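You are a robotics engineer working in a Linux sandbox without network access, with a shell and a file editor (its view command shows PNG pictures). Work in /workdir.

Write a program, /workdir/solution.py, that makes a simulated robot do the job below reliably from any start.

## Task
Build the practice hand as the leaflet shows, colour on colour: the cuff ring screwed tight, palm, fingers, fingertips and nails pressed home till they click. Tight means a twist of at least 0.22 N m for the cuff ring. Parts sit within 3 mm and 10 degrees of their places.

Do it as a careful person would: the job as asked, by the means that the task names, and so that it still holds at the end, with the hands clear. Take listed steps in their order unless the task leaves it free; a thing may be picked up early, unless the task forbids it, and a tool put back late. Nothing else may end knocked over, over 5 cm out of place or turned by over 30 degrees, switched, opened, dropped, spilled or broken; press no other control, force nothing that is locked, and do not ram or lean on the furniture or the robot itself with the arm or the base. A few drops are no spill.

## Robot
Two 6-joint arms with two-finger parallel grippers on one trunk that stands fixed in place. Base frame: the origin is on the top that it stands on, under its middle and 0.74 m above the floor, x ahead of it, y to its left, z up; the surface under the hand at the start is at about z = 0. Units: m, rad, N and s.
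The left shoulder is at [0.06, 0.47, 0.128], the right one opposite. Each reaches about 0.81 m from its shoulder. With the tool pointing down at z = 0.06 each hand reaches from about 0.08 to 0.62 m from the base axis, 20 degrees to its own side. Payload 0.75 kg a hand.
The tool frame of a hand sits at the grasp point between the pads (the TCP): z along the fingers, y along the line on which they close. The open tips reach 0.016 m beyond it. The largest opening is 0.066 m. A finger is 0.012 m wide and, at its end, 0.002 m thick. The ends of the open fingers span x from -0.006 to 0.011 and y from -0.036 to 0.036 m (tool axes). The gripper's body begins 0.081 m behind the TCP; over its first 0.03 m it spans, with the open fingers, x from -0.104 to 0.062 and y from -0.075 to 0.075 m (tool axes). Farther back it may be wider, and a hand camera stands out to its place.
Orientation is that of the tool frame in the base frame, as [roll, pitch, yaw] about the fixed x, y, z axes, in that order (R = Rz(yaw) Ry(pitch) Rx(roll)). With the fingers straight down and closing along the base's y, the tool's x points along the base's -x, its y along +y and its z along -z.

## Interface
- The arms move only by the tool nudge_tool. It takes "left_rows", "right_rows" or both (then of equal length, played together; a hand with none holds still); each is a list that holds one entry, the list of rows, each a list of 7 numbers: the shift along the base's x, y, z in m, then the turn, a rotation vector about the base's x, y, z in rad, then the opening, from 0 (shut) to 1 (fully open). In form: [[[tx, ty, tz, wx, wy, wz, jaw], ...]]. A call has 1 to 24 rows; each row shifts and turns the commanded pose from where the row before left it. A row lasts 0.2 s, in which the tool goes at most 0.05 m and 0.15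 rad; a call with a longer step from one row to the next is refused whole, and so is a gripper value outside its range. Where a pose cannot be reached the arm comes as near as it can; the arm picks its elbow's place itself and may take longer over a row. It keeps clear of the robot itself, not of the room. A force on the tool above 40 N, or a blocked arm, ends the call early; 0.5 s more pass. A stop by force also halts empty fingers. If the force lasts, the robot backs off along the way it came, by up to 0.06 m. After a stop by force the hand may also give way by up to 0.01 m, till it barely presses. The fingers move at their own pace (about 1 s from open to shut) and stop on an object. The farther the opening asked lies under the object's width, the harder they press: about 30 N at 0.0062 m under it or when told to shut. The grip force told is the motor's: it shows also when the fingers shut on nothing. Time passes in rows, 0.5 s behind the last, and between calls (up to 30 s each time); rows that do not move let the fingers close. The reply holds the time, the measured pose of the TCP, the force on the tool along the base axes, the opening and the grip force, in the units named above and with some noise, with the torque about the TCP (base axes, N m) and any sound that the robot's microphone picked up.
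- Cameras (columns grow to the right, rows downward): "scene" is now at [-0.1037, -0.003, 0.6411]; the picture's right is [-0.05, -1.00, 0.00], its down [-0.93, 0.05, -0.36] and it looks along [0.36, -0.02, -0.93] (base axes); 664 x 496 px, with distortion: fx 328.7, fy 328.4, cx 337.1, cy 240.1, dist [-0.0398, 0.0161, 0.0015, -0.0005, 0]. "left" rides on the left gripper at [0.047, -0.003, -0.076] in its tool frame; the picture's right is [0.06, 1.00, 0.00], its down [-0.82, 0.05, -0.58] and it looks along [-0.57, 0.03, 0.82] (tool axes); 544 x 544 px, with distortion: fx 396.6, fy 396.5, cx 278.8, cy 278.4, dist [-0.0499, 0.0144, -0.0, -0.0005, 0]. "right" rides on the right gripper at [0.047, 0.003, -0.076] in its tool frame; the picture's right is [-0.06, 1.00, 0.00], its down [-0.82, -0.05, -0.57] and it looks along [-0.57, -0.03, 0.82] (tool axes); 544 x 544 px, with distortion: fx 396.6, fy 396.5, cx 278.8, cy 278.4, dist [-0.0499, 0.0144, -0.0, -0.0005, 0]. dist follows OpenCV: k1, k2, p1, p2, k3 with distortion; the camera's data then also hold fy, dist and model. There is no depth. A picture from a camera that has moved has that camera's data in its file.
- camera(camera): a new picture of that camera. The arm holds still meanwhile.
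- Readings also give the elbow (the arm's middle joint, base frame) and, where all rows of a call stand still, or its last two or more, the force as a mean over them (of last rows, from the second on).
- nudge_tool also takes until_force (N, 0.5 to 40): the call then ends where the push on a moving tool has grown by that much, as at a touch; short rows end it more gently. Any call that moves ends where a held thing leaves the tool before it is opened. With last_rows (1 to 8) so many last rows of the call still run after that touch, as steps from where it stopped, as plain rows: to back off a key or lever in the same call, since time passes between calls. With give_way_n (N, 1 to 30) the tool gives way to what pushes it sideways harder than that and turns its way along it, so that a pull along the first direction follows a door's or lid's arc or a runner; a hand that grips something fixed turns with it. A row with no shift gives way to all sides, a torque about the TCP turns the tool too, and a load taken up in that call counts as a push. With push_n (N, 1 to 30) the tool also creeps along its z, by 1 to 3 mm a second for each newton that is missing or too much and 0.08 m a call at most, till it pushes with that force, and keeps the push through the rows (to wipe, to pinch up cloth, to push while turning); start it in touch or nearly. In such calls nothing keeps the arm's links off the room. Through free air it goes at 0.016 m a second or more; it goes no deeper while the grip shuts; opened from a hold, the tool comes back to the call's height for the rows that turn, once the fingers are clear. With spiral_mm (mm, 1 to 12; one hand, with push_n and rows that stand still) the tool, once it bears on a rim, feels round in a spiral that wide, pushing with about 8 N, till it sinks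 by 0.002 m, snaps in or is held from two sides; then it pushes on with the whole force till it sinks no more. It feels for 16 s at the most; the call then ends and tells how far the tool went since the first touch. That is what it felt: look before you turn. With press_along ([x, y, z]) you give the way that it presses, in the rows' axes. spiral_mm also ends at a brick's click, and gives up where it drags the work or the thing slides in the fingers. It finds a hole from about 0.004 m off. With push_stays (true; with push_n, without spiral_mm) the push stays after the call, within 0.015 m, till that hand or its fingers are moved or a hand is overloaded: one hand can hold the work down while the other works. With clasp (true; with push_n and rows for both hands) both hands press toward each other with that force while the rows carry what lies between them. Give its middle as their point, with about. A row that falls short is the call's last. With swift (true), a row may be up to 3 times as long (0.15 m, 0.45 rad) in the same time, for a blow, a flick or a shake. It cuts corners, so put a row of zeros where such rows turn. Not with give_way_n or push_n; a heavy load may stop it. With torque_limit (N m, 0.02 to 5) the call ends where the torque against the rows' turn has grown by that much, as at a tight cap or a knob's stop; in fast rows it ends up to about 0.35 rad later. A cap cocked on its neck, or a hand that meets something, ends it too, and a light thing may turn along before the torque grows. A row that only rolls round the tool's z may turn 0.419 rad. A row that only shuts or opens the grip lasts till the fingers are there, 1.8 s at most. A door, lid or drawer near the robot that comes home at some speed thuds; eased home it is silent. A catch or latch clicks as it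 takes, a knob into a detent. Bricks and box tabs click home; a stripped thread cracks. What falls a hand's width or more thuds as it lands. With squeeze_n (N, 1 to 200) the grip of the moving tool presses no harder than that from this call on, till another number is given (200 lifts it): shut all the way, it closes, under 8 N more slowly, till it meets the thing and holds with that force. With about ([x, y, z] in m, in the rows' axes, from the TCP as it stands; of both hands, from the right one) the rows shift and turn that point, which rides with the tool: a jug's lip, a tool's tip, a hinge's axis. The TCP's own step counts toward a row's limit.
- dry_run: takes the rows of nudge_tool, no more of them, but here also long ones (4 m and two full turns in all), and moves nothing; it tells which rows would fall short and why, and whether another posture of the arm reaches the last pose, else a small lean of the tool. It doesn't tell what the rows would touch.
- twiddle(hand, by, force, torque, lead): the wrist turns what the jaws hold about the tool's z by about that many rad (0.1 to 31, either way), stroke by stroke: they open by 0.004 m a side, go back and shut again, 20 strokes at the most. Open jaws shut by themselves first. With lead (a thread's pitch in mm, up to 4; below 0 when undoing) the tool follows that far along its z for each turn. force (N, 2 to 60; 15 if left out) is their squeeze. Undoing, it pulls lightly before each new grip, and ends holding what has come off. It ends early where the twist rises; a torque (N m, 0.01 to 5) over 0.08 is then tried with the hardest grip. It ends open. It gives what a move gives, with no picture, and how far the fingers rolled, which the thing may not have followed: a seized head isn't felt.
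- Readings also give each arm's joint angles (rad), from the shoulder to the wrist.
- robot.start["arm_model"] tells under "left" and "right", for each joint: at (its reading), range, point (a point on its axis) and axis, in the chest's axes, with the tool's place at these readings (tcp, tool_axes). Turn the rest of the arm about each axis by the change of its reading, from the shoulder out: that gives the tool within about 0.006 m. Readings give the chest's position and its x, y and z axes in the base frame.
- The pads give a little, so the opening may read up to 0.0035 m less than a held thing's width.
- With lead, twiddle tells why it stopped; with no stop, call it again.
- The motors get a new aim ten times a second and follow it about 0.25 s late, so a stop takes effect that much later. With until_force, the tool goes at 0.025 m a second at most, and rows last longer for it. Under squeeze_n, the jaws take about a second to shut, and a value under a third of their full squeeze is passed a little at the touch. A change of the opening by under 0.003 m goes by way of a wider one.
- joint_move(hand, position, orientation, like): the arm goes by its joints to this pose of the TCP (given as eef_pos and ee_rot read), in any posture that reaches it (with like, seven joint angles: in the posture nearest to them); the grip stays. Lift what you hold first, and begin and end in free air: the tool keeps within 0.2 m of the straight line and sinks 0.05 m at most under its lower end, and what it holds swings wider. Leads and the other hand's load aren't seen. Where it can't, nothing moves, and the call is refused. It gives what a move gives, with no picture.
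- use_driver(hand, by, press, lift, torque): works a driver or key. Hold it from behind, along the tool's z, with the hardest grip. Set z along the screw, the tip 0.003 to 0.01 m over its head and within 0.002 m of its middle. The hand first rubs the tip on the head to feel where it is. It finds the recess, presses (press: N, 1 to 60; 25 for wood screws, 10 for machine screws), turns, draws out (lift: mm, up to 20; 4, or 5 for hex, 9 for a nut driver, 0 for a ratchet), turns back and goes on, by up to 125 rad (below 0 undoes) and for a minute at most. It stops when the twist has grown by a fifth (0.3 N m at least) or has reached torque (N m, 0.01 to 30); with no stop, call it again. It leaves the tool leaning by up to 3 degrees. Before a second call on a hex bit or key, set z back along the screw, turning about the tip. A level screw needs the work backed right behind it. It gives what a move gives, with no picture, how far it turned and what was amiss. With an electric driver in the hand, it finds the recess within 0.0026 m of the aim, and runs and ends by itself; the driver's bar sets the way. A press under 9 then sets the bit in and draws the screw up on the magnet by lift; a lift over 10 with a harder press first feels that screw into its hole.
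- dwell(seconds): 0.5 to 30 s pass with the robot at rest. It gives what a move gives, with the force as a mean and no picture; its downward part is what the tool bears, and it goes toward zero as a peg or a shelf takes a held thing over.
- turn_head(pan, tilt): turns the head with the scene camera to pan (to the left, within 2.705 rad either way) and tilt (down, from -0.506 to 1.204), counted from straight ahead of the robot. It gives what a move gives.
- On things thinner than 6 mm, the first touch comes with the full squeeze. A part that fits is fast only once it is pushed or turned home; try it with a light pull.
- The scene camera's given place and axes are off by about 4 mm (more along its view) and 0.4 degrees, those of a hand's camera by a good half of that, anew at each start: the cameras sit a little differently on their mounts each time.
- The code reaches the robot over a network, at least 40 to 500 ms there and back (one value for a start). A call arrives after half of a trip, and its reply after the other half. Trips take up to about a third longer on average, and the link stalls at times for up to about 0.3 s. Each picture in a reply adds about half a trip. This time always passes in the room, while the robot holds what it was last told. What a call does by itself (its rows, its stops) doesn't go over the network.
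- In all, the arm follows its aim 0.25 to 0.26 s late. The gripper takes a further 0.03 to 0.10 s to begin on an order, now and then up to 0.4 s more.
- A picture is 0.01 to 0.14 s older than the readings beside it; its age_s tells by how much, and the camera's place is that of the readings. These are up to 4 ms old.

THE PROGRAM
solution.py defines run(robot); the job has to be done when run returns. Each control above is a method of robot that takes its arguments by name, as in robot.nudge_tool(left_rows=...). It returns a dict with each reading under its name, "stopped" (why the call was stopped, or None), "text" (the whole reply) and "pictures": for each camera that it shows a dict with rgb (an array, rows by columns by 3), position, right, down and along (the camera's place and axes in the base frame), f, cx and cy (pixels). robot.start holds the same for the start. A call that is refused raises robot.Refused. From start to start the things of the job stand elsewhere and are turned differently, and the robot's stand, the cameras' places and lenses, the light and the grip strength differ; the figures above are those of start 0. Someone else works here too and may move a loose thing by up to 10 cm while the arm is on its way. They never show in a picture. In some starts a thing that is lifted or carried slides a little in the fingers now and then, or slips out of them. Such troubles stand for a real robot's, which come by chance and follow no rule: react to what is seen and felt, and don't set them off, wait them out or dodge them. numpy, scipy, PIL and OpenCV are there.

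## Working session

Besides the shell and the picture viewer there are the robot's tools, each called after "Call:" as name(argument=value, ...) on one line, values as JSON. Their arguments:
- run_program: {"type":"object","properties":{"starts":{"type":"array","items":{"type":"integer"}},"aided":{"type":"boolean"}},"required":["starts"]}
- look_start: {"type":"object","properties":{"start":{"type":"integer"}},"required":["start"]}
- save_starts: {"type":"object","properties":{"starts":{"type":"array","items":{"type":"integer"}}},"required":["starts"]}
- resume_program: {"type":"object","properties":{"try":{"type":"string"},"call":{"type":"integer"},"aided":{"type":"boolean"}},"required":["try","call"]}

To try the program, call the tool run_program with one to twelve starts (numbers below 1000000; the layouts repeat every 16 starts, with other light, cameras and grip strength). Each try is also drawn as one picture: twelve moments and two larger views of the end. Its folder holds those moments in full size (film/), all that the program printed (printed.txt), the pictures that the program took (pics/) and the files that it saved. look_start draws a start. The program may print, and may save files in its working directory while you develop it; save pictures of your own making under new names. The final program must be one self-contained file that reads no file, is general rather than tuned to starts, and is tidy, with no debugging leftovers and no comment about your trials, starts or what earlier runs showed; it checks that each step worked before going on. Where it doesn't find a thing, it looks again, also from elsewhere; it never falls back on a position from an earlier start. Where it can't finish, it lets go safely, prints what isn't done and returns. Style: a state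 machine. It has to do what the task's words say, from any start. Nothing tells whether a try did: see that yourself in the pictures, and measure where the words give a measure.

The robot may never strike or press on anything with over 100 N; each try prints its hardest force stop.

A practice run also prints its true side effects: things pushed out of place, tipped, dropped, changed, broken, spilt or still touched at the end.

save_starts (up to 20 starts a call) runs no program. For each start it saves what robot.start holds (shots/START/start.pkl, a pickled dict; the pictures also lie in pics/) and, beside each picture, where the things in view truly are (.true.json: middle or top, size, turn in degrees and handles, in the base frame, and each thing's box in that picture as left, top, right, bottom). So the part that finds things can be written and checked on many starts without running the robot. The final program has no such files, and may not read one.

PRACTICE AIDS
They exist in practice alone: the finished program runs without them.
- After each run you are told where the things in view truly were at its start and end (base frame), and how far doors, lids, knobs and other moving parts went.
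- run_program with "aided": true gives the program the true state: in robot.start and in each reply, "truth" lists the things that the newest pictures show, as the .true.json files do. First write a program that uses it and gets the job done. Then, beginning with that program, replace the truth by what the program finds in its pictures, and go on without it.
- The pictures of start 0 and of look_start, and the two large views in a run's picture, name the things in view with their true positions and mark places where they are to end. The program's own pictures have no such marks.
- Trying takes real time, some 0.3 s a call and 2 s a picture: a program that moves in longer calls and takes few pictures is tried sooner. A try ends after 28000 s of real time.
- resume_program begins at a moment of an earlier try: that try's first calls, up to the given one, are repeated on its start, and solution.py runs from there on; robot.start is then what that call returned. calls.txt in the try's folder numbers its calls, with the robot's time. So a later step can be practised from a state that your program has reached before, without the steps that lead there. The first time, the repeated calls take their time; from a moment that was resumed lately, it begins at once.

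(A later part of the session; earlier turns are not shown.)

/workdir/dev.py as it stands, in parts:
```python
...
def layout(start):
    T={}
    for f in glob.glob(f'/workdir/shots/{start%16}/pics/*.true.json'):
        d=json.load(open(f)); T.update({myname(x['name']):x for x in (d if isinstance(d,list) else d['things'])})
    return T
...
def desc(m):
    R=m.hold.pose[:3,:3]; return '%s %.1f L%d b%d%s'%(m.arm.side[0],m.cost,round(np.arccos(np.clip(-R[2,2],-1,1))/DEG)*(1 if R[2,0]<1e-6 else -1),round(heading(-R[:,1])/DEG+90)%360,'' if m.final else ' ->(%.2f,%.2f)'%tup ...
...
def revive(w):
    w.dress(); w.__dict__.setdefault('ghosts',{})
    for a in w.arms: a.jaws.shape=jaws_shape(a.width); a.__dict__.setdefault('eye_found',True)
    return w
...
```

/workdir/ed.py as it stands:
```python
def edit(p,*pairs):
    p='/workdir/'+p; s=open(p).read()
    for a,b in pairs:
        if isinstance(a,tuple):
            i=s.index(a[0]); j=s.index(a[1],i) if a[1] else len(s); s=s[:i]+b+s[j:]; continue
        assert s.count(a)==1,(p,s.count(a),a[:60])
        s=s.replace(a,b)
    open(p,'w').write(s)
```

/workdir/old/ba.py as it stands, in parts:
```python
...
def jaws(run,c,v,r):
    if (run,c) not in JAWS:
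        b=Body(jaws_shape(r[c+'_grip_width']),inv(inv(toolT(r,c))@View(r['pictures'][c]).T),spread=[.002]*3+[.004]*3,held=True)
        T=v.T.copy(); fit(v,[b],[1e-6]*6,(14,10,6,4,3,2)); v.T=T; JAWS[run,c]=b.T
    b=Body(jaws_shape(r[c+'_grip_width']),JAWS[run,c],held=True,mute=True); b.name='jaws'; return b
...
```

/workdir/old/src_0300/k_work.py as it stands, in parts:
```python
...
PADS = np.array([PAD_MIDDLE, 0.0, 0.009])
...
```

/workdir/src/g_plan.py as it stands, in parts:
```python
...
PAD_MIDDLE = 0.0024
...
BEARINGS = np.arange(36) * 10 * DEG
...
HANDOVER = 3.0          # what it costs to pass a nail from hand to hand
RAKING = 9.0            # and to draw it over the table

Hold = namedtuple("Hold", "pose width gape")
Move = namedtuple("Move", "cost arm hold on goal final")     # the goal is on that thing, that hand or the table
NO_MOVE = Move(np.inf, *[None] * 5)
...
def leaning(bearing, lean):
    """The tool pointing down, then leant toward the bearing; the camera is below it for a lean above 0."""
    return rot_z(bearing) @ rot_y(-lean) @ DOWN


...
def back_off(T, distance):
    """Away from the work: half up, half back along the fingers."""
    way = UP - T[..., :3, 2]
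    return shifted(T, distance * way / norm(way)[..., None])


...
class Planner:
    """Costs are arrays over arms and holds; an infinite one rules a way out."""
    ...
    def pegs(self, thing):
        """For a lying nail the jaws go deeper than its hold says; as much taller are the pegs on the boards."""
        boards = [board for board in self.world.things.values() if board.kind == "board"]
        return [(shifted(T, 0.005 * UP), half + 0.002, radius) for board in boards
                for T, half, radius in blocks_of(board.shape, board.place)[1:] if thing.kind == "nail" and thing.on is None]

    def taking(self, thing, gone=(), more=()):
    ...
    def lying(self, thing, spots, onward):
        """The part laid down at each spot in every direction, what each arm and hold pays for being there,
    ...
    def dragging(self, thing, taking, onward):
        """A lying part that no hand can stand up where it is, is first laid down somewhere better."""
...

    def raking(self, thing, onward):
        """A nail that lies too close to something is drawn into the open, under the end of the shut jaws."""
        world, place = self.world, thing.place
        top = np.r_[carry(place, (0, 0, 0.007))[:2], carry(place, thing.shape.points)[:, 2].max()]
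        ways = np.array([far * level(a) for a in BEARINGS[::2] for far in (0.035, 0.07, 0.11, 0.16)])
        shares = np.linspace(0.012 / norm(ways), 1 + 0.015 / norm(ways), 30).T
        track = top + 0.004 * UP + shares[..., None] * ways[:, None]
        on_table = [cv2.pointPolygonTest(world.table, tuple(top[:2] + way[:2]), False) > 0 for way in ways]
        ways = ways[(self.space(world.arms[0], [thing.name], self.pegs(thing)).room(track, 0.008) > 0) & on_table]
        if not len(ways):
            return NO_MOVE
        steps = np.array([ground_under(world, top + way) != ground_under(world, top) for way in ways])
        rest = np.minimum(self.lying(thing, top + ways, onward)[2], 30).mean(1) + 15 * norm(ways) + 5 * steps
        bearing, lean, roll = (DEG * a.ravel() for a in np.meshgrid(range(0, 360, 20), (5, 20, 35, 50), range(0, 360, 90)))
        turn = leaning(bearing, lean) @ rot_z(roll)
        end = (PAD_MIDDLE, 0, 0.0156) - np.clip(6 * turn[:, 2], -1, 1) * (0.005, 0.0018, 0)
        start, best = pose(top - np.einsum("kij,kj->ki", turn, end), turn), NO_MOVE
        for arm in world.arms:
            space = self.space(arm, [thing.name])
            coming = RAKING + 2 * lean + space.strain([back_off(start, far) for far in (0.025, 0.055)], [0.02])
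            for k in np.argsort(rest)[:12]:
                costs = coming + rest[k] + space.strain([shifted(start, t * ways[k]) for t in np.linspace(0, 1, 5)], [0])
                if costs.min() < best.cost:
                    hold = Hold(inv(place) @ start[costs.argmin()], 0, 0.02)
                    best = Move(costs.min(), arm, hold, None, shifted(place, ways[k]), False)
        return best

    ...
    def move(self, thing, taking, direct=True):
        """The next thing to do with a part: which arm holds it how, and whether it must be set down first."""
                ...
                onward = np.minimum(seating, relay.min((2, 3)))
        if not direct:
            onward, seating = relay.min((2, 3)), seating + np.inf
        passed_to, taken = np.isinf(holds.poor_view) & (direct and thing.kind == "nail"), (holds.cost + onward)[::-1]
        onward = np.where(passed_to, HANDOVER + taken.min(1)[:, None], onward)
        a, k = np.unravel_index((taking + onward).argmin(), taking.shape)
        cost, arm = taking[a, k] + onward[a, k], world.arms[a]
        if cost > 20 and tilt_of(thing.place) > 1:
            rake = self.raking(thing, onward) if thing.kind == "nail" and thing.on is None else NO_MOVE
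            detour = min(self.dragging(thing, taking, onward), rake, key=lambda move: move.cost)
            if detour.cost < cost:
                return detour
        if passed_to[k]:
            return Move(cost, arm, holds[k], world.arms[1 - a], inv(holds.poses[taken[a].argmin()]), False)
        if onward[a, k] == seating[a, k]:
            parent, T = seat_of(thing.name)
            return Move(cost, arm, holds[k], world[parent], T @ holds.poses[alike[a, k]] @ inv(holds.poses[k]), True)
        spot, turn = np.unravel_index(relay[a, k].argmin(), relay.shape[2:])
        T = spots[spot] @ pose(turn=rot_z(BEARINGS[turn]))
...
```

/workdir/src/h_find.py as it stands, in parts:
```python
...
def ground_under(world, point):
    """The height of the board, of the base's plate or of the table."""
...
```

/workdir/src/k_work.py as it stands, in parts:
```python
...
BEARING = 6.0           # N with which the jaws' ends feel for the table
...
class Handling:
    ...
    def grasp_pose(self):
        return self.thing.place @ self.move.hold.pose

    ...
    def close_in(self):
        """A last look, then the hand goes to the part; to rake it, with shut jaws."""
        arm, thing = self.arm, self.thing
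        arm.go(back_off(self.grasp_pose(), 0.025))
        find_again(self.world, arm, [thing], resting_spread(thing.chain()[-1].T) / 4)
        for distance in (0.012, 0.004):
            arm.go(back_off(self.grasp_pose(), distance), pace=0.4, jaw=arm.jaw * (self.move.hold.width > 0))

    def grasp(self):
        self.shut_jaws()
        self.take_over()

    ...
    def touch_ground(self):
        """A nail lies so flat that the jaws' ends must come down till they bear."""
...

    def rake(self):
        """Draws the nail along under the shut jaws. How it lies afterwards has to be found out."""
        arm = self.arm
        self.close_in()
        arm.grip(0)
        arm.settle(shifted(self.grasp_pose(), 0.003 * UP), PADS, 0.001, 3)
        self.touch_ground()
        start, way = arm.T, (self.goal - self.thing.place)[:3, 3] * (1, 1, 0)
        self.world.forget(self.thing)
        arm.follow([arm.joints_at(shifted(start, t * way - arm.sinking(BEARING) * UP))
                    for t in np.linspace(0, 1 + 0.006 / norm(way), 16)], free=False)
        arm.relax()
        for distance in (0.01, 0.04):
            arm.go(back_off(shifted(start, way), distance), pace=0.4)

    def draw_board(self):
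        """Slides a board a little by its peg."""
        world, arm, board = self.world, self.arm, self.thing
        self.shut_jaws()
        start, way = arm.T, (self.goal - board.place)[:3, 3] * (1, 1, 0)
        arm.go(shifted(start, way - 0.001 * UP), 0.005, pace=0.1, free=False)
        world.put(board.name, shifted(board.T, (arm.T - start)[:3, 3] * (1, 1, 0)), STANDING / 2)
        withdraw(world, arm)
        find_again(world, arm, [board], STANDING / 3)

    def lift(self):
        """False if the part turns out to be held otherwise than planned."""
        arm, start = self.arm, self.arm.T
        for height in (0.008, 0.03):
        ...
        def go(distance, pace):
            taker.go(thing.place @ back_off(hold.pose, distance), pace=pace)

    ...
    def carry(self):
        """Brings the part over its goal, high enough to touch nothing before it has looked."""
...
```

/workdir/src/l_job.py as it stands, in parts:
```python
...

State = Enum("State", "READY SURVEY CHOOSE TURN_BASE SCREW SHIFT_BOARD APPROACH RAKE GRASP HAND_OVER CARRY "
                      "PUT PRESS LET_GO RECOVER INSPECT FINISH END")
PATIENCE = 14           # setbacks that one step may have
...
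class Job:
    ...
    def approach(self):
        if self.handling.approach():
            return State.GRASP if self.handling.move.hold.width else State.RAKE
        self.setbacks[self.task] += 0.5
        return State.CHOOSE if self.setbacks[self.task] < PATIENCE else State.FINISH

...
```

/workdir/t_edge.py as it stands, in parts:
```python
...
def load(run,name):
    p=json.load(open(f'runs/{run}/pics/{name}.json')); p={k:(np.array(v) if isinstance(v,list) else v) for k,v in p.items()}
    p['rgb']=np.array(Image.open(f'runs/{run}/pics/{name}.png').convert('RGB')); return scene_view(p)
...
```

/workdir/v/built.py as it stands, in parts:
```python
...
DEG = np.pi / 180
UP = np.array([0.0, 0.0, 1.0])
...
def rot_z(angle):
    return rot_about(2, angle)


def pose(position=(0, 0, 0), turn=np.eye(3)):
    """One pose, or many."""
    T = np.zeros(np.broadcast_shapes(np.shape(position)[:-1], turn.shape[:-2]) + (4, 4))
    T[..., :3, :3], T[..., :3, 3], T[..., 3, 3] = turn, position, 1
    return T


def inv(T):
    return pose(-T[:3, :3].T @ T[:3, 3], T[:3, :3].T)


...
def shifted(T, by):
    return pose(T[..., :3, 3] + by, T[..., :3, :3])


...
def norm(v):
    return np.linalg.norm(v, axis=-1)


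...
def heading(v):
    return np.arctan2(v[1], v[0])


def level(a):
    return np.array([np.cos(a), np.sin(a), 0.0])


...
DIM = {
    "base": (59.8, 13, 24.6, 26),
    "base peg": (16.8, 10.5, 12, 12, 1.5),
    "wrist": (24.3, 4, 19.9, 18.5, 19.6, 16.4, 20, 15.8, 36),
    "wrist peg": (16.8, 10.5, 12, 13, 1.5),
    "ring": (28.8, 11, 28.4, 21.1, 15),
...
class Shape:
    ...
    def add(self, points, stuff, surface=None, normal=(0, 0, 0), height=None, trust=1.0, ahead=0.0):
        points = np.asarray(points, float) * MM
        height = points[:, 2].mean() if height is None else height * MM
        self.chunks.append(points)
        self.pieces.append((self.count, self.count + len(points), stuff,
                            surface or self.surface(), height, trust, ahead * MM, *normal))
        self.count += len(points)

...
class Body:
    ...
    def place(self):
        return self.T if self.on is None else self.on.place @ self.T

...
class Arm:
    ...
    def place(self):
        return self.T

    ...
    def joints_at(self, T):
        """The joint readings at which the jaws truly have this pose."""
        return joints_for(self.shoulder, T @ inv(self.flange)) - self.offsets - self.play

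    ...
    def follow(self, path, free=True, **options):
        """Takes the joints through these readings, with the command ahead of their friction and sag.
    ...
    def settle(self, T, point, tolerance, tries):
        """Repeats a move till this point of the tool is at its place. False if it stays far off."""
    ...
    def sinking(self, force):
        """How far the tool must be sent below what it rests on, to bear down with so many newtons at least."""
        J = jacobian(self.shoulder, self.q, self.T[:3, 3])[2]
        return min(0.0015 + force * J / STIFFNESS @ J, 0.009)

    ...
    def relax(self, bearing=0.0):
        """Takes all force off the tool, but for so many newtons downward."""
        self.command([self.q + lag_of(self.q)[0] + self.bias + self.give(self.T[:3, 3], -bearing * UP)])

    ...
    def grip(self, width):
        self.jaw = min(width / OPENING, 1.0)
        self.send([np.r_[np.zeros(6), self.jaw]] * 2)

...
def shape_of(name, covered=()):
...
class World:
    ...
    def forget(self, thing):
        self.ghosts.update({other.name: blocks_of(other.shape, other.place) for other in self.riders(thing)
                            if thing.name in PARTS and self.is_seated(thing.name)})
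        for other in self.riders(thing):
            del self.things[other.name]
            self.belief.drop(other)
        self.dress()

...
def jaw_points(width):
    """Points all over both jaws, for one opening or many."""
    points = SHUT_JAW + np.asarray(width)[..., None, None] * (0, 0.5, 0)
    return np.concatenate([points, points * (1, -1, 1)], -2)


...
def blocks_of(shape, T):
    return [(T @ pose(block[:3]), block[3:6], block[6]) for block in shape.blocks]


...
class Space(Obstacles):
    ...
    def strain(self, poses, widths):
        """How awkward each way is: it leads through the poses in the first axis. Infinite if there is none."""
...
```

```bash
cd /workdir; cat ex_rake.py; cat stub.py; sed -n 190,215p dev.py; cat src/f_space.py | sed -n 1,150p; grep -n "def ground_under" -A10 src/*.py
```

```text
import dev
from dev import *
rng=np.random.default_rng()
S=dict(k=0,raked=0,drop=False,last=None)
def choose(job):
    world,planner=job.world,job.planner; job.handling=None; S['k']+=1; S['drop']=S['soft']=S['shed']=False
    lying=[t for t in world.things.values() if t.kind=='nail' and t.on is None]
    if S['last']:
        n,a,b=S['last']; S['last']=None
        if n in world.things: print('RAKED',n,'wanted',((b-a)*1e3).round()[:2],'got',((world[n].middle-a)*1e3).round()[:2],'down' if world[n].place[2,1]>0 else 'up')
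        else: print('RAKED and lost',n)
    for t in lying:
        h=holds_of(t.name); job.task='the %s %d'%(t.name,S['k'])
        if S['raked']<1:
            S['raked']+=1; lying0=Planner.lying; strain0=Space.strain
            Planner.lying=lambda s,t,spots,o:(None,None,lying0(s,t,spots,o)[2]*.3+12*rng.random((len(spots),1))-12*norm(spots-t.middle)[:,None])
            Space.strain=lambda s,p,w:strain0(s,p,w)+rng.random(p[0].shape[:-2])*6
            try: m=planner.raking(t,np.zeros((2,len(h.poses))))
            finally: Planner.lying=lying0; Space.strain=strain0
            if not np.isfinite(m.cost): continue
            T=t.place@m.hold.pose
            print('TRY RAKE',t.name,'down' if t.place[2,1]>0 else 'up','down in tool',-T[2,:3],'way in nail',t.place[:3,:3].T@(m.goal-t.place)[:3,3],'z %.0f'%(t.middle[2]*1e3))
            S['last']=(t.name,t.middle,carry(m.goal,t.shape.middle))
        else:
            m=planner.move(t,planner.taking(t))
            if m.cost>HOPELESS: continue
            S['soft']=rng.random()<.5; S['level']=rng.random()<.5
            if S['level'] and m.hold.width:
                up=t.place[:3,:3].T@UP; th=np.arctan(up[0]/up[1]); m=m._replace(hold=m.hold._replace(pose=pose((0,-.0016,0),rot_z(-th))@pose((0,.0016,0))@m.hold.pose))
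            if isinstance(m.on,Arm) and rng.random()<.6: S['shed']=True
            print('TRY TAKE',t.name,'soft'*S['soft'],'level'*S['level'],'roll %.0f'%(np.arcsin(t.place[2,0])/DEG),'down' if t.place[2,1]>0 else 'up',desc(m),type(m.on).__name__)
        job.handling=Handling(world,t,m); return State.APPROACH
    left=[t for t in world.things.values() if t.kind=='nail' and t.on is not None]
    if not left: raise Stop()
    t=min(left,key=lambda t:planner.taking(t).min()+2*rng.random()); h=holds_of(t.name); c=planner.taking(t); a,k=np.unravel_index(c.argmin(),c.shape)
    spot=min(planner.free_spots(t,.03)[:4],key=lambda T:norm(T[:3,3]-t.middle)); S['drop']=True; S['raked']=0; job.task='the %s %d'%(t.name,S['k'])
    job.handling=Handling(world,t,Move(c.min(),world.arms[a],h[k],None,pose(spot[:3,3],t.place[:3,:3]),False)); return State.APPROACH
def go(robot):
    carry0=Job.carry; anew0=Job.plan_anew
    Planner.seating=lambda s,t:np.tile(holds_of(t.name).poor_view,(2,1))
    Job.plan_anew=lambda s,direct:anew0(s,direct and s.handling.move.hold.width>.005)
    def carry_(job):
        h=job.handling; a=h.arm
        if S['drop']:
            S['drop']=False; travel(job.world,a,a.joints_at(h.tool_at(0.06))); print('DROP'); a.grip(0.03); a.held=None; job.world.forget(h.thing); return State.RECOVER
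        return carry0(job)
    Job.carry=carry_
    grip0=Arm.grip; hand0=Job.hand_over
    def grip(a,width):
        if width==0 and S['soft'] and a.held is None and not any(x.held for x in JOB[0].world.arms):
            a.jaw=0; a.soft=True; a.send([np.zeros(7)]*2,squeeze_n=8); print('    grip %d w%.1f f%.0f'%(a.robot.n,a.width*1e3,a.reply[a.side+'_gripper_force'])); return
        if getattr(a,'soft',0) and width:
            grip0(a,width); a.soft=False; a.send([np.r_[np.zeros(6),a.jaw]],squeeze_n=200); return
        grip0(a,width)
    def hand(job):
        h=job.handling
        if S['shed']: h.move=job.planner.shedding(h.thing,h.move); S['raked']=int(rng.random()<.6); return State.CARRY
        return hand0(job)
    Arm.grip=grip; Job.hand_over=hand
    dev.drive(robot,calls=520,choose=choose)
import sys; sys.path.insert(0,'/workdir')
import dev
def run(robot): dev.drive(robot,calls=1400)
    """runs the job with logging; until: a part after which to stop"""
    import traceback
    quiet(); spy(); trace(); t0=time.time(); msg=''
    job=restore(robot,*resume) if resume else Job(Tap(robot)); r=job.world.robot; r.limit=r.n+calls; snaps(job); JOB[0]=job
    Job.choose0=choose or Job.choose
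    Job.choose=lambda s:(_ for _ in ()).throw(Stop()) if until and all(s.world.is_seated(n) for n in until) else Job.choose0(s)
    if resume: Job.ready=lambda s: State.CHOOSE
    try: job.run()
    except Stop: msg='stopped'
    except Exception as e: traceback.print_exc(file=sys.stdout); msg=repr(e)
    sys.stdout=sys.__stdout__
    print(msg,'seated',sum(job.world.is_seated(n) for n in PARTS),'owed',job.world.clicks_owed,'tight',job.tight,dict(job.setbacks),r.n,'calls',round(time.time()-t0),'s')
# ---------------------------------------------------------------- keeping clear

PLENTY = 0.03           # room beyond this is not measured
WIDE_BERTH = 0.016      # the room kept while travelling
PARKED = np.array([0.0, -0.3, 1.5, 0.0, 1.8, 0.0])
SWINGS = np.array([(0, 1, 0, 0, 0, 0), (0, 0, 0, 0, 1, 0), (0, 1, 0, 0, 1, 0)])     # joints that raise a stretched arm
TIGHTEST = -0.003       # the margins may be used up by this much where there is no other way


def packed(x0, x1, y0, y1, z0, z1, radius=16):
    """Balls (middle, radius) that fill a box."""
    axes = [np.linspace(a + 0.8 * radius, b - 0.8 * radius, int(np.ceil((b - a) / (1.7 * radius))))
            for a, b in ((x0, x1), (y0, y1), (z0, z1))]
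    middles = np.stack(np.meshgrid(*axes), -1).reshape(-1, 3)
    return np.c_[middles, np.full(len(middles), radius)] * MM


GRIPPER = np.r_[packed(-30, 26, -75, 75, -111, -84), np.array([(52, 0, -83, 12)]) * MM,
                packed(-102, -50, -24, 24, -136, -88), packed(-60, -20, -20, 20, -150, -110, 24),
                np.array([(0, 0, z, 36) for z in (-130, -160, -195)]) * MM]


def shut_jaw():
    table, points = np.array(DIM["jaw"]), []
    for z in (15.6, 10, 4, -3, -10, -19, -29, -40, -52, -66):
        x0, x1, inner, outer = (np.interp(-z, -table[:, 0], column) for column in table.T[1:])
        points += [(x, y, z) for x in (x0, (x0 + x1) / 2, x1) for y in (inner, outer)]
    return np.array(points) * MM


SHUT_JAW = shut_jaw()


def jaw_points(width):
    """Points all over both jaws, for one opening or many."""
    points = SHUT_JAW + np.asarray(width)[..., None, None] * (0, 0.5, 0)
    return np.concatenate([points, points * (1, -1, 1)], -2)


def limb_balls(joints):
    """Middles and radii of balls along the upper arm and the forearm."""
    shoulder, elbow, wrist = (joints[..., k, None, :] for k in (0, 2, 3))
    up, out = np.array([0.55, 0.75, 1.0])[:, None], np.arange(1, 8)[:, None] / 8
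    return (np.concatenate([shoulder + up * (elbow - shoulder), elbow + out * (wrist - elbow)], -2),
            np.array([45, 45, 62, 50, 36, 36, 38, 40, 38, 40]) * MM)


def from_segment(points, a, b):
    t = np.clip(((points - a) * (b - a)).sum(-1) / ((b - a) ** 2).sum(-1), 0, 1)
    return norm(points - a - t[..., None] * (b - a))


def blocks_of(shape, T):
    return [(T @ pose(block[:3]), block[3:6], block[6]) for block in shape.blocks]


def post(x, y, radius, low, high):
    return pose([x, y, (low + high) / 2]), (radius, radius, (high - low) / 2), radius


class Obstacles:
    """Blocks with rounded upright edges, each given by its pose, half sizes and that radius."""

    def __init__(self, blocks):
        T = np.array([block[0] for block in blocks])
        half, self.radius = np.array([block[1] for block in blocks]), np.array([block[2] for block in blocks])
        self.turn, self.core = T[:, :3, :3], half - self.radius[:, None] * (1, 1, 0)
        self.origin = np.einsum("ki,kij->kj", T[:, :3, 3], self.turn)
        extent = np.einsum("kij,kj->ki", np.abs(self.turn), half)
        self.low, self.high = T[:, :3, 3] - extent, T[:, :3, 3] + extent

    def room(self, points, radii, plenty=PLENTY):
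        """For each set of balls, the least gap to a block."""
        reach = np.max(radii) + plenty
        near = (points.min(1)[:, None] - reach < self.high) & (points.max(1)[:, None] + reach > self.low)
        room, pairs = np.full(len(points), plenty), np.argwhere(near.all(-1))
        for start in range(0, len(pairs), 1000):
            n, k = pairs[start:start + 1000].T
            x, y, z = np.moveaxis(np.abs(points[n] @ self.turn[k] - self.origin[k, None]) - self.core[k, None], -1, 0)
            flat = outside(x, y) - self.radius[k, None]
            np.minimum.at(room, n, (outside(flat, z) - radii).min(1))
        return room

    def hand_room(self, T, widths):
        room = self.room(carry(T, GRIPPER[:, :3]), GRIPPER[:, 3] + 0.004)
        for width in widths:
            room = np.minimum(room, self.room(carry(T, jaw_points(width)), 0.001))
        return room


def outside(a, b):
    return np.sqrt(np.maximum(a, 0) ** 2 + np.maximum(b, 0) ** 2) + np.minimum(np.maximum(a, b), 0)


def furniture(world):
    """The table, the camera's pole and the arms' feet, with the margin that the robot itself keeps."""
    blocks = [(pose([0.2, 0, -0.1]), (2, 2, 0.1), 0),
              (pose([-0.06, 0, 0.25], rot_y(-19 * DEG)), (0.034, 0.034, 0.42), 0.034),
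              post(0, 0, 0.062, 0, 0.05), post(0.006, 0, 0.044, 0, 0.1)]
    for arm in world.arms:
        x, y, _ = arm.shoulder
        blocks += [post(x, y, 0.114, 0, 0.089), post(x, y, 0.06, 0, 0.17),
                   (pose([x - 0.12, y, 0.04]), (0.09, 0.085, 0.04), 0.01)]
    return blocks


class Space(Obstacles):
    """The room that one arm has, with what it holds, among all but the things left out.
    Unless it is to move at once, the other arm will be parked by then."""

    def __init__(self, world, arm, leave_out=(), more=(), load=None, at_once=False):
        self.arm, self.load = arm, None
        blocks = furniture(world) + list(more) + world.strangers + sum(world.ghosts.values(), [])
        for thing in world.things.values():
            if thing not in leave_out and arm not in thing.chain():
                blocks += blocks_of(thing.shape, thing.place)
        for other in world.arms:
            if other is not arm:
                T, joints, _ = links(other.shoulder, other.q + other.offsets if at_once else PARKED)
                balls = np.r_[np.column_stack(limb_balls(joints)), np.c_[carry(T, GRIPPER[:, :3]), GRIPPER[:, 3]],
                              [np.r_[carry(T, (0, 0, -0.035)), 0.055]]]
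                blocks += [post(x, y, r, z - r, z + r) for x, y, z, r in balls]
        super().__init__(blocks)
        if load is not None:
            points = carry(load.T, load.shape.points)
            self.load = points[np.unique(np.round(points / 0.008), axis=0, return_index=True)[1]]

    def room_at(self, q, widths):
        """The room at each of these joint readings, with the jaws open by each of the widths."""
        arm = self.arm
        T, joints, _ = links(arm.shoulder, q + arm.offsets)
        T = T @ arm.flange
        middles, radii = limb_balls(joints)
        room = np.minimum(self.hand_room(T, widths), self.room(middles, radii + 0.004))
        if self.load is not None:
            room = np.minimum(room, self.room(carry(T, self.load), 0.001))
        balls, radii = carry(T, GRIPPER[:-3, :3]), GRIPPER[:-3, 3]
        shoulder, elbow, wrist = (joints[:, k, None] for k in (0, 2, 3))
        own = np.minimum(from_segment(balls, shoulder, elbow) - 0.045, from_segment(balls, elbow, wrist) - 0.036)
        return np.min([room, 3 * (own - radii).min(1)] + [sweep(q, refused) - 0.012 for refused in arm.refusals], 0)

    def strain(self, poses, widths):
        """How awkward each way is: it leads through the poses in the first axis. Infinite if there is none."""
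        shape = poses[0].shape[:-2]
        widths = np.array([np.broadcast_to(width, shape).ravel() for width in widths])
        q = self.arm.joints_at(np.reshape(poses, (len(poses), -1, 4, 4)))
        free = leeway(q).min(0)
        room = np.where((free > -0.02) & (np.ptp(q, axis=0).max(-1) < 1.2), PLENTY, -1)
        for stage in q:
            left = room > TIGHTEST
src/h_find.py:160:def ground_under(world, point):
src/h_find.py-161-    """The height of the board, of the base's plate or of the table."""
src/h_find.py-162-    for name in ("nail board", "finger board", "base"):
src/h_find.py-163-        if name in world.things:
src/h_find.py-164-            block = world[name].shape.blocks[0]
src/h_find.py-165-            x, y = np.abs(carry(inv(world[name].place), point)[:2]) - block[3:5] + block[6]
src/h_find.py-166-            if outside(x, y) < block[6]:
src/h_find.py-167-                return 2 * block[5]
src/h_find.py-168-    return 0.0
src/h_find.py-169-
src/h_find.py-170-
```

```bash
cd /workdir && sed -n 150,313p src/d_arm.py; grep -n "nail" src/b_shape.py; python3 - <<'EOF'
from dev import *
s=shape_of('blue nail'); print(s.low,s.high,s.middle, DIM['blue nail'])
for T,h,r in blocks_of(s,np.eye(4)): print(T[:3,3]*1e3,np.array(h)*1e3,r)
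EOF
```

```text
        self.eye, self.eye_found = inv(self.told) @ camera_pose(start["pictures"][side]), False

    def unlearn(self):
        self.offsets, self.play, self.flange = np.zeros(6), np.zeros(6), pose([0.0011, 0.0001, 0.0016])
        self.belief.reset(self, np.r_[np.array([1.5, 1, 1, 3.5, 2, 3]) * DEG, [self.PLAY] * 6,
                                      [0.7 * MM] * 3, [0.25 * DEG] * 3])

    @property
    def place(self):
        return self.T

    def chain(self):
        return [self]

    def shift(self, step):
        self.offsets, self.play = self.offsets + step[:6], self.play + step[6:12]
        self.flange = nudged(self.flange, step[12:])
        self.T = self.pose_at(self.q)

    def sway(self):
        J = jacobian(self.shoulder, self.q + self.offsets, self.T[:3, 3])
        return np.c_[J, J, np.kron(np.eye(2), self.T[:3, :3])]

    def pose_at(self, q):
        return links(self.shoulder, q + self.offsets + self.play)[0] @ self.flange

    def joints_at(self, T):
        """The joint readings at which the jaws truly have this pose."""
        return joints_for(self.shoulder, T @ inv(self.flange)) - self.offsets - self.play

    def take(self, reply):
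        self.reply = reply
        self.torque, self.width = np.array(reply[self.side + "_torque"]), reply[self.side + "_grip_width"]
        self.jaws.shape = jaws_shape(self.width)
        turn = Rotation.from_euler("xyz", reply[self.side + "_ee_rot"]).as_matrix()
        self.is_at(pose(reply[self.side + "_eef_pos"], turn))

    def is_at(self, told):
        self.told = told
        q = joints_for(self.shoulder, told)
        if np.isnan(q).any():
            q = self.q
        if self.q is not None:
            keep = np.exp(-np.abs(q - self.q).max() / 0.15 - 0.01)
            self.play = self.play * keep
            self.belief.fade(self, np.r_[np.ones(6), [keep] * 6, np.ones(6)],
                             np.r_[[0.02 * DEG * (1 - keep)] * 6, [self.PLAY * np.sqrt(1 - keep ** 2)] * 6, np.zeros(6)])
        self.q = q
        self.T = self.pose_at(q)

    def call(self, tool, **arguments):
        self.take(self.ears.listen(getattr(self.robot, tool)(**arguments)))

    def sync(self):
        """Sets the command to a known pose: the one at which the arm stays where it is."""
        self.aim, self.bias = self.q + lag_of(self.q)[0], np.zeros(6)
        T = links(self.shoulder, self.aim)[0]
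        try:
            self.call("joint_move", hand=self.side, position=T[:3, 3].tolist(),
                      orientation=Rotation.from_matrix(T[:3, :3]).as_euler("xyz").tolist(),
                      like=self.reply[self.side + "_joint angles"])
        except self.robot.Refused:
            pass

    def send(self, rows, **options):
        """False if the torque limit ended the rows; any other stop is trouble."""
        for k in range(0, len(rows), 24):
            self.call("nudge_tool", **{self.side + "_rows": [np.array(rows[k:k + 24]).tolist()]}, **options)
            stop, text = self.reply["stopped"], self.reply["text"]
            if stop or "would meet" in text:
                self.aim = self.q.copy()
                if "now the measured one" not in text:
                    self.sync()
                if not stop:
                    self.refusals.append(self.q)
                    raise Unreachable(f"the {self.side} arm would meet the robot")
                if "torque" not in stop:
                    raise Trouble(f"the {self.side} arm was stopped: {stop}")
                return False
        return True

    def command(self, aims, jaw=None, pace=1.0, rest=0, **options):
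        """Takes the command through these joint angles."""
        self.jaw = self.jaw if jaw is None else jaw
        rows = []
        for a, b in zip([self.aim] + list(aims), aims):
            count = 1
            while True:
                poses = links(self.shoulder, np.linspace(a, b, count + 1))[0]
                steps = np.array([gap(B, A) for A, B in zip(poses, poses[1:])])
                over = max(norm(steps[:, :3]).max() / 0.047, norm(steps[:, 3:]).max() / 0.143,
                           np.abs(b - a).max() / count / 0.2) / pace
                if over <= 1:
                    break
                count = int(np.ceil(count * over))
            rows += [np.r_[step, self.jaw] for step in steps]
        self.aim = np.array(aims[-1])
        return self.send(rows + [np.r_[np.zeros(6), self.jaw]] * rest, **options)

    def follow(self, path, free=True, **options):
        """Takes the joints through these readings, with the command ahead of their friction and sag.
        What error is left after moves through free air, as from a load, is learnt as a bias."""
        sag, slack = lag_of(self.q)
        aims, lead = [], np.clip((self.aim - self.q - sag - self.bias) / slack, -1, 1)
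        for last, q in zip([self.q] + list(path), path):
            way, (sag, slack) = np.clip((q - last) / (0.12 * DEG), -1, 1), lag_of(q)
            lead = lead + np.abs(way) * (np.sign(way) - lead)
            aims.append(q + sag + self.bias + lead * slack)
        self.command(aims, **options)
        if free and np.abs(self.q - q).max() < 1.5 * DEG:
            self.bias = self.bias + 0.25 * (q - self.q) * (np.abs(way) == 1)

    def line(self, T, pitch=0.02):
        """Joint readings along the straight way to T."""
        step = gap(T, self.T)
        count = int(np.ceil(max(norm(step[:3]) / pitch, norm(step[3:]) / (5 * pitch), 1)))
        return [self.joints_at(nudged(self.T, step * k / count)) for k in range(1, count + 1)]

    def go(self, T, pitch=0.02, **options):
        path = self.line(T, pitch)
        if leeway(np.array(path)).min() < -0.1:
            raise Unreachable(f"the {self.side} arm is at the end of a joint")
        self.follow(path, **options)

    def settle(self, T, point, tolerance, tries):
        """Repeats a move till this point of the tool is at its place. False if it stays far off."""
        def error():
            return norm((carry(T, point) - carry(self.T, point)) * (1, 1, 0.4))

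        for _ in range(tries):
            if error() > tolerance:
                self.go(T)
        return error() < 0.0025

    def give(self, point, force):
        """How far each soft joint gives under a force at the point."""
        return jacobian(self.shoulder, self.q, point)[:3].T @ force / STIFFNESS

    def sinking(self, force):
        """How far the tool must be sent below what it rests on, to bear down with so many newtons at least."""
        J = jacobian(self.shoulder, self.q, self.T[:3, 3])[2]
        return min(0.0015 + force * J / STIFFNESS @ J, 0.009)

    def push(self, point, force, back=(0, 0)):
        """Adds this force at the point, and the one that brings the point back sideways by so much."""
        J = jacobian(self.shoulder, self.q, point)[:2]
        self.command([self.aim + self.give(point, force + np.r_[np.linalg.solve(J / STIFFNESS @ J.T, back), 0])])

    def relax(self, bearing=0.0):
        """Takes all force off the tool, but for so many newtons downward."""
        self.command([self.q + lag_of(self.q)[0] + self.bias + self.give(self.T[:3, 3], -bearing * UP)])

    def roll(self, angle, sink=0.0, **options):
        """Turns the last joint alone (clockwise, looking along the fingers), going down a little."""
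        aim = joints_for(self.shoulder, shifted(links(self.shoulder, self.aim)[0], -sink * UP))
        return self.command([np.r_[aim[:5], self.aim[5] + angle]], **options)

    def grip(self, width):
        self.jaw = min(width / OPENING, 1.0)
        self.send([np.r_[np.zeros(6), self.jaw]] * 2)

    def picture(self):
        reply = self.ears.listen(self.robot.camera(camera=self.side))
        return View(reply["pictures"][self.side], self, self.eye)
2:# A part's frame: origin under its socket, z up, the thumb toward -x, the nails toward -y.
188:def nail_shape(colour, covered):
190:    wide, front = DIM[colour + " nail"]
191:    back, curve = DIM["nail"]
202:    arcs = [arc(z, share * wide / 2, y) for z, share, y in DIM["nail profile"]]
213:def board_shape(nails):
216:    s.prism([box(0, 0, z, long, wide - 2.7 * nails) for z in (0, high)], DARK, trust=0.25)
217:    if nails:
218:        pitch, row, top = DIM["nail board"]
219:        block_wide, block_deep, aside, slot_wide, slot_deep = DIM["nail block"]
[-0.01 -0.   -0.01] [0.01 0.   0.03] [ 0.   -0.    0.01] [13.99, 4.77]
[ 0.    0.   -3.25] [3.25 1.15 3.25] 0.0
[ 0.   -2.93 14.51] [ 7.27  1.96 14.51] 0.0009800244897959184
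```

```bash
cd /workdir && cp -r src old/src_1730_before && python3 - <<'EOF'
from ed import edit
edit('src/g_plan.py',
('''RAKING = 9.0            # and to draw it over the table
''','''RAKING = 9.0            # and to draw it over the table
FORK = 0.009            # the opening of jaws that push a lying nail before them
'''),
('''        rest = np.minimum(self.lying(thing, top + ways, onward)[2], 30).mean(1) + 15 * norm(ways) + 5 * steps
''','''        rest = self.prospects(thing, top, ways, onward) + 5 * steps + 10 * (ground_under(world, top) > 0)
'''),
('''    def raking(self, thing, onward):
''','''    def prospects(self, thing, point, ways, onward):
        """What it costs to go on after each way along which a lying nail is slid, however it turns meanwhile."""
        return np.minimum(self.lying(thing, point + ways, onward)[2], 30).mean(1) + 15 * norm(ways)

    def shoving(self, thing, onward):
        """On a board a nail hardly follows the rake, so there it is pushed before the ends of the jaws."""
        world, outline = self.world, carry(thing.place, thing.shape.points)
        outline[:, 2] = outline[:, 2].min() + 0.005
        middle, ways = np.r_[thing.middle[:2], outline[0, 2]], np.array([
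            far * level(a) for a in BEARINGS[::2] for far in (0.02, 0.03, 0.042)])
        space, best = self.space(world.arms[0], [thing.name]), NO_MOVE
        room = np.array([space.room(outline + t * ways[:, None], 0, 0.003) for t in np.linspace(0, 1, 12)])
        ways = ways[room.min(0) > room[0] - 0.0005]
        if not len(ways) or not ground_under(world, middle):
            return NO_MOVE
        rest = self.prospects(thing, middle, ways, onward)
        side, lean = (DEG * a.ravel() for a in np.meshgrid((0, 180), (-15, 5, 20, 35)))
        for arm in world.arms:
            space = self.space(arm, [thing.name], self.pegs(thing))
            for k in np.argsort(rest)[:24]:
                along, turn = ways[k] / norm(ways[k]), leaning(heading(ways[k]) + side, lean)
                behind = middle - (((middle - outline) @ along).max() + 0.007) * along
                start = pose(behind - turn @ (PAD_MIDDLE, 0, 0.0156), turn)
                poses = [back_off(start, far) for far in (0.055, 0.025)]
                poses += [shifted(start, t * (ways[k] + 0.006 * along)) for t in np.linspace(0, 1, 7)]
                costs = RAKING + rest[k] + 2 * np.abs(lean) + (side > 0) + space.strain(poses, [FORK])
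                if costs.min() < best.cost:
                    hold = Hold(inv(thing.place) @ start[costs.argmin()], FORK, FORK)
                    best = Move(costs.min(), arm, hold, None, shifted(thing.place, ways[k]), False)
        return best

    def raking(self, thing, onward):
'''),
('''            rake = self.raking(thing, onward) if thing.kind == "nail" and thing.on is None else NO_MOVE
            detour = min(self.dragging(thing, taking, onward), rake, key=lambda move: move.cost)
''','''            detours = [self.dragging(thing, taking, onward)]
            if thing.kind == "nail" and thing.on is None:
                detours += [self.raking(thing, onward), self.shoving(thing, onward)]
            detour = min(detours, key=lambda move: move.cost)
'''))
edit('src/k_work.py',
(('''    def rake(self):
''','''    def draw_board(self):'''),'''    def rake(self):
        """Draws the nail along under the shut jaws."""
        arm = self.arm
        self.close_in()
        arm.grip(0)
        arm.settle(shifted(self.grasp_pose(), 0.003 * UP), PADS, 0.001, 3)
        self.touch_ground()
        self.slide(shifted(arm.T, -arm.sinking(BEARING) * UP))

    def shove(self):
        """Pushes the nail before the jaws, whose ends skim what it lies on."""
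        self.close_in()
        T, ground = self.grasp_pose(), carry(self.thing.place, self.thing.shape.points)[:, 2].min()
        T = shifted(T, (ground + 0.0007 - carry(T, jaw_points(FORK))[:, 2].min()) * UP)
        self.arm.settle(T, PADS, 0.0006, 3)
        self.slide(T)

    def slide(self, start):
        """The level stroke that moves a lying nail. How it lies afterwards has to be found out."""
        arm, way = self.arm, (self.goal - self.thing.place)[:3, 3] * (1, 1, 0)
        self.world.forget(self.thing)
        arm.follow([arm.joints_at(shifted(start, t * way)) for t in np.linspace(0, 1 + 0.006 / norm(way), 16)], free=False)
        arm.relax()
        end = arm.T
        for distance in (0.01, 0.04):
            arm.go(back_off(end, distance), pace=0.4)

'''))
edit('src/l_job.py',
('APPROACH RAKE GRASP HAND_OVER CARRY "\n                      "PUT','APPROACH RAKE SHOVE GRASP HAND_OVER "\n                      "CARRY PUT'),
('''            return State.GRASP if self.handling.move.hold.width else State.RAKE
''','''            return {0: State.RAKE, FORK: State.SHOVE}.get(self.handling.move.hold.width, State.GRASP)
'''),
('''    def grasp(self):
        self.handling.grasp()
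        return self.onward''','''    def shove(self):
        self.handling.shove()
        self.setbacks[self.task] += 1
        return State.SURVEY

    def grasp(self):
        self.handling.grasp()
        return self.onward'''))
EOF
grep -n "def rake" -B2 -A36 src/k_work.py | tail -12
cat > t1092.py <<'EOF'
from dev import *
import dev,glob
for f in sorted(glob.glob('runs/054_start1092/cp_*.pkl')):
    n=int(f[-8:-4])
    if n not in (806,853,875,920,1010,1103,1241,1378): continue
    x=pickle.load(open(f,'rb')); job=x[0]; w=job.world; revive(w)
    t=w['blue nail']; p=job.planner; b=w['finger board']; t0=time.time()
    m=p.move(t,p.taking(t))
    print(n,'mid in board',carry(inv(b.place),t.middle)*1e3,'dir',(inv(b.place)@t.place)[:2,2],desc(m),'w',m.hold.width,'way in board',b.place[:3,:3].T@(m.goal-t.place)[:3,3]*1e3 if m.on is None else '',round(time.time()-t0,1))
for s in range(16):
    L=layout(s); b=L['finger board']; R=rot_z(b['yaw']*DEG); n=0
    for k,t in L.items():
        if ('finger' in k or 'tip' in k) and 'board' not in k:
            d=R.T@(np.array(t['centre'])-b['centre']); n+=abs(d[0])<.125 and abs(d[1])<.055
    print(s,n,np.round(b['centre'][:2],2),np.round(L['nail board']['centre'][:2],2))
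EOF
python3 t1092.py
```

```text
135-            arm.go(back_off(end, distance), pace=0.4)
136-
137-    def draw_board(self):
138-        """Slides a board a little by its peg."""
139-        world, arm, board = self.world, self.arm, self.thing
140-        self.shut_jaws()
141-        start, way = arm.T, (self.goal - board.place)[:3, 3] * (1, 1, 0)
142-        arm.go(shifted(start, way - 0.001 * UP), 0.005, pace=0.1, free=False)
143-        world.put(board.name, shifted(board.T, (arm.T - start)[:3, 3] * (1, 1, 0)), STANDING / 2)
144-        withdraw(world, arm)
145-        find_again(world, arm, [board], STANDING / 3)
146-
806 mid in board [-12.48 -27.59  12.73] dir [0.83 0.56] l 17.6 L90 b270 ->(0.01,-0.00) w 0.01399 way in board  0.0
853 mid in board [-17.22 -31.12  12.19] dir [0.67 0.74] l 21.9 L90 b270 ->(0.01,-0.00) w 0.01399 way in board  1.5
875 mid in board [ -7.43 -34.59  11.88] dir [-0.35  0.94] l 41.9 L-87 b126 ->(0.30,0.23) w 0 way in board [-31.8  -14.62   0.01] 1.4
920 mid in board [-10.54 -36.74  13.31] dir [-0.61  0.79] l 29.7 L-95 b95 ->(0.27,0.22) w 0 way in board [-19.57  29.02   0.  ] 1.5
1010 mid in board [ -8.74 -33.45  10.08] dir [-0.33  0.94] l 30.3 L91 b282 ->(0.27,0.21) w 0 way in board [-19.57  29.02   0.  ] 1.8
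1103 mid in board [ -9.83 -20.79  12.91] dir [0.12 0.99] l 30.1 L-55 b102 ->(0.32,0.21) w 0.009 way in board [-13.15 -26.96   0.  ] 1.7
1241 mid in board [-11.67 -17.11  13.43] dir [0.3  0.95] l 22.3 L92 b279 ->(0.27,0.22) w 0.009 way in board [ 8.77 17.98  0.  ] 1.8
1378 mid in board [-18.77 -17.19  13.49] dir [0.28 0.96] l 19.1 L93 b270 ->(0.27,0.21) w 0.009 way in board [ 2.09 19.89  0.  ] 1.7
Traceback (most recent call last):
  File "/workdir/t1092.py", line 11, in <module>
    L=layout(s); b=L['finger board']; R=rot_z(b['yaw']*DEG); n=0
                   ~^^^^^^^^^^^^^^^^
KeyError: 'finger board'
```

```bash
cd /workdir && sed -n 150,175p src/f_space.py; python3 - <<'EOF'
from ed import edit
edit('src/g_plan.py',
('FORK = 0.009 ','FORK = 0.006 '),
('ways = ways[room.min(0) > room[0] - 0.0005]','ways = ways[room.min(0) > room[0] - 0.001 - 0.001 * (room[0] > 0.001)]'),
('''        side, lean = (DEG * a.ravel() for a in np.meshgrid((0, 180), (-15, 5, 20, 35)))
''','''        side, lean, aside = (a.ravel() for a in np.meshgrid((0, np.pi), (-0.2, 0.1, 0.45), (-0.005, 0, 0.005)))
'''),
('''                behind = middle - (((middle - outline) @ along).max() + 0.007) * along
''','''                behind = middle - (((middle - outline) @ along).max() + 0.007) * along + np.outer(aside, np.cross(UP, along))
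'''),
('''2 * np.abs(lean) + (side > 0) + space.strain(poses, [FORK])''','''2 * np.abs(lean) + (side > 0) + 500 * np.abs(aside) + space.strain(poses, [FORK])'''))
EOF
cat > t1092.py <<'EOF'
from dev import *
import dev,glob
for f in sorted(glob.glob('runs/054_start1092/cp_*.pkl')):
    n=int(f[-8:-4])
    if n not in (853,875,920,966,1010,1056,1103,1148,1241,1378): continue
    x=pickle.load(open(f,'rb')); job=x[0]; w=job.world; revive(w)
    t=w['blue nail']; p=job.planner; b=w['finger board']; t0=time.time()
    sh=Planner.shoving; got=[]
    Planner.shoving=lambda s,*a:(got.append(sh(s,*a)),got[-1])[1]
    m0=p.move(t,p.taking(t)); Planner.shoving=sh; m=got[0] if got else m0
    print(n,'mid',carry(inv(b.place),t.middle)[:2]*1e3,'dir',(inv(b.place)@t.place)[:2,2],round(m0.cost,1),m0.hold.width,'|',np.isfinite(m.cost) and (desc(m),'way',b.place[:3,:3].T@(m.goal-t.place)[:3,3]*1e3,'from',carry(inv(b.place)@t.place@m.hold.pose,(.0024,0,.0156))*1e3),round(time.time()-t0,1))
for s in range(16):
    L=layout(s)
    if s==0: print(list(L))
    b=[v for k,v in L.items() if 'board' in k and 'nail' not in k]
    if not b: continue
    b=b[0]; R=rot_z(b['yaw']*DEG); n=0
    for k,t in L.items():
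        if ('finger' in k or 'tip' in k) and 'board' not in k:
            d=R.T@(np.array(t['centre'])-b['centre']); n+=abs(d[0])<.125 and abs(d[1])<.055
    print(s,n,np.round(b['centre'][:2],2))
EOF
python3 t1092.py
```

```text
            left = room > TIGHTEST
            if left.any():
                room[left] = np.minimum(room[left], self.room_at(stage[left], widths[:, left]))
        cost = (pinch(room) + 1.5 * np.clip(1 - free / 0.25, 0, 1) ** 2 + 12 * np.clip(0.75 - free / 0.08, 0, 1)
                + 0.4 * np.sin(np.nan_to_num(q[0, :, 3])) ** 2)
        return cost.reshape(shape)

    def free_roll(self, T):
        """The ends of the longest roll that the open hand can make at this pose, as joint readings, or None."""
        q = np.tile(self.arm.joints_at(T), (59, 1))
        q[:, 5] = np.linspace(-2.9, 2.9, len(q))
        if leeway(q).min() < 0.02:
            return None
        blocked = np.flatnonzero(np.r_[True, self.room_at(q, [OPENING]) < 0.003, True])
        k = np.diff(blocked).argmax()
        return q[[blocked[k], blocked[k + 1] - 2]] if np.diff(blocked)[k] > 6 else None

    def roomy(self, q, width, ends):
        """Where these joint readings keep a wide berth, or a narrower one near the tight ends."""
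        needed = np.min([min(room - 0.002, WIDE_BERTH / 2) + 0.08 * sweep(q, end) for end, room in ends], 0)
        return self.room_at(q, [width]) >= np.minimum(needed, WIDE_BERTH)

    def clear(self, a, b, width, ends):
        return self.roomy(np.linspace(a, b, int(sweep(a, b) / 0.014) + 2), width, ends).all()

    def way_out(self, q, width):
853 mid [-17.22 -31.12] dir [0.67 0.74] 21.9 0.01399 | ('l 27.2 L-85 b109 ->(0.30,0.23)', 'way', array([ -8.55, -18.08,   0.  ]), 'from', array([-6.89, -9.28, 13.98])) 1.9
875 mid [ -7.43 -34.59] dir [-0.35  0.94] 41.9 0 | ('l 42.4 L-100 b120 ->(0.30,0.27)', 'way', array([  5.07, -19.35,  -0.  ]), 'from', array([-18.59, -11.74,  13.13])) 1.7
920 mid [-10.54 -36.74] dir [-0.61  0.79] 23.7 0.006 | ('l 23.7 L96 b276 ->(0.25,0.23)', 'way', array([-10.16,  40.75,   0.  ]), 'from', array([ -9.56, -61.35,  15.37])) 2.1
966 mid [-10.77 -35.67] dir [-0.57  0.82] 33.3 0.006 | ('l 33.3 L-85 b115 ->(0.31,0.26)', 'way', array([ 11.18, -16.58,   0.  ]), 'from', array([-28.77, -17.93,  13.38])) 1.7
1010 mid [ -8.74 -33.45] dir [-0.33  0.94] 30.3 0 | ('l 31.5 L-89 b101 ->(0.32,0.23)', 'way', array([ -2.09, -19.89,   0.  ]), 'from', array([-11.22,  -9.21,  11.09])) 1.9
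1056 mid [-13.08 -32.85] dir [-0.37  0.93] 24.0 0.006 | ('l 24.0 L95 b280 ->(0.27,0.22)', 'way', array([-7.26, 29.11,  0.  ]), 'from', array([-11.9 , -58.25,  14.75])) 1.8
1103 mid [ -9.83 -20.79] dir [0.12 0.99] 24.3 0.006 | ('l 24.3 L94 b282 ->(0.27,0.23)', 'way', array([ 8.77, 17.98,  0.  ]), 'from', array([-25.13, -40.73,  14.5 ])) 1.9
1148 mid [ -8.47 -19.71] dir [0.19 0.98] 23.4 0.01399 | ('l 24.2 L100 b280 ->(0.27,0.23)', 'way', array([ 8.77, 17.98,  0.  ]), 'from', array([-23.74, -39.61,  13.23])) 1.9
1241 mid [-11.67 -17.11] dir [0.3  0.95] 21.5 0.006 | ('l 21.5 L93 b279 ->(0.27,0.22)', 'way', array([ 8.77, 17.98,  0.  ]), 'from', array([-22.62, -39.56,  14.98])) 1.9
1378 mid [-18.77 -17.19] dir [0.28 0.96] 18.9 0.006 | ('l 18.9 L93 b270 ->(0.27,0.21)', 'way', array([ 2.09, 19.89,  0.  ]), 'from', array([-21.37, -41.95,  15.1 ])) 1.9
['base', 'wrist', 'ring', 'palm', 'red finger', 'red tip', 'red nail', 'yellow finger', 'yellow tip', 'yellow nail', 'green finger', 'green tip', 'green nail', 'blue finger', 'blue tip', 'blue nail']
8 2 [0.25 0.28]
```

```bash
cd /workdir && sed -i 's/5 \* steps + 10 \* (ground_under/5 * steps + 15 * (ground_under/' src/g_plan.py && cat > tpeg.py <<'EOF'
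from dev import *
import glob
seen=set()
for r in sorted(glob.glob('runs/05[014]_start*')):
    s=int(r.split('start')[1])%16
    if s in seen: continue
    seen.add(s)
    f=sorted(glob.glob(r+'/cp_*.pkl'))[0]
    w=revive(pickle.load(open(f,'rb'))[0].world)
    if 'finger board' not in w.things: print(s,'none'); continue
    b=w['finger board']; pegs=[T[:3,3] for T,_,_ in blocks_of(b.shape,b.place)[1:]]
    o=np.array([t.middle for t in w.things.values() if t.kind!='board'])
    print(s,f[-8:-4],b.place[:2,3],[int(1e3*norm((o-p)[:,:2]).min()) for p in pegs],w['nail board'].place[:2,3])
EOF
python3 tpeg.py
```

```text
2 0083 [ 0.1  -0.18] [64, 59, 37, 27, 56, 50, 98, 56, 63, 72] [0.13 0.26]
0 0070 [0.25 0.23] [15, 48, 52, 52, 76, 12, 78, 47, 68, 94] [ 0.27 -0.23]
3 0070 [0.24 0.23] [111, 69, 84, 61, 67, 21, 67, 42, 91, 87] [ 0.26 -0.23]
4 0076 [0.24 0.26] [58, 90, 16, 78, 41, 86, 53, 116, 69, 125] [ 0.25 -0.29]
5 0074 [0.24 0.23] [65, 27, 25, 38, 40, 55, 85, 77, 130, 76] [ 0.22 -0.23]
6 0078 [0.27 0.28] [22, 32, 26, 53, 30, 55, 75, 89, 88, 113] [ 0.28 -0.2 ]
7 0091 [0.24 0.24] [54, 85, 95, 122, 130, 125, 136, 136, 89, 117] [ 0.34 -0.26]
11 0070 [0.23 0.2 ] [75, 14, 84, 39, 100, 86, 71, 106, 27, 82] [ 0.28 -0.32]
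14 0067 [0.24 0.28] [28, 49, 43, 46, 16, 79, 57, 96, 83, 130] [ 0.2  -0.28]
8 0066 [0.25 0.28] [61, 77, 56, 73, 16, 49, 43, 55, 31, 32] [ 0.27 -0.2 ]
9 0075 [0.25 0.23] [104, 57, 68, 82, 47, 100, 66, 72, 69, 24] [ 0.24 -0.23]
10 0073 [0.25 0.23] [68, 108, 64, 62, 41, 25, 55, 45, 95, 55] [ 0.23 -0.26]
12 0076 [0.24 0.23] [59, 74, 107, 76, 118, 104, 88, 96, 79, 77] [ 0.23 -0.27]
13 0078 [0.2  0.28] [84, 55, 55, 21, 32, 31, 29, 48, 43, 20] [ 0.21 -0.24]
15 0074 [0.24 0.24] [62, 125, 67, 111, 92, 63, 60, 15, 58, 33] [ 0.34 -0.26]
1 0067 [0.24 0.23] [104, 53, 91, 82, 93, 124, 87, 133, 79, 132] [ 0.2  -0.28]
```

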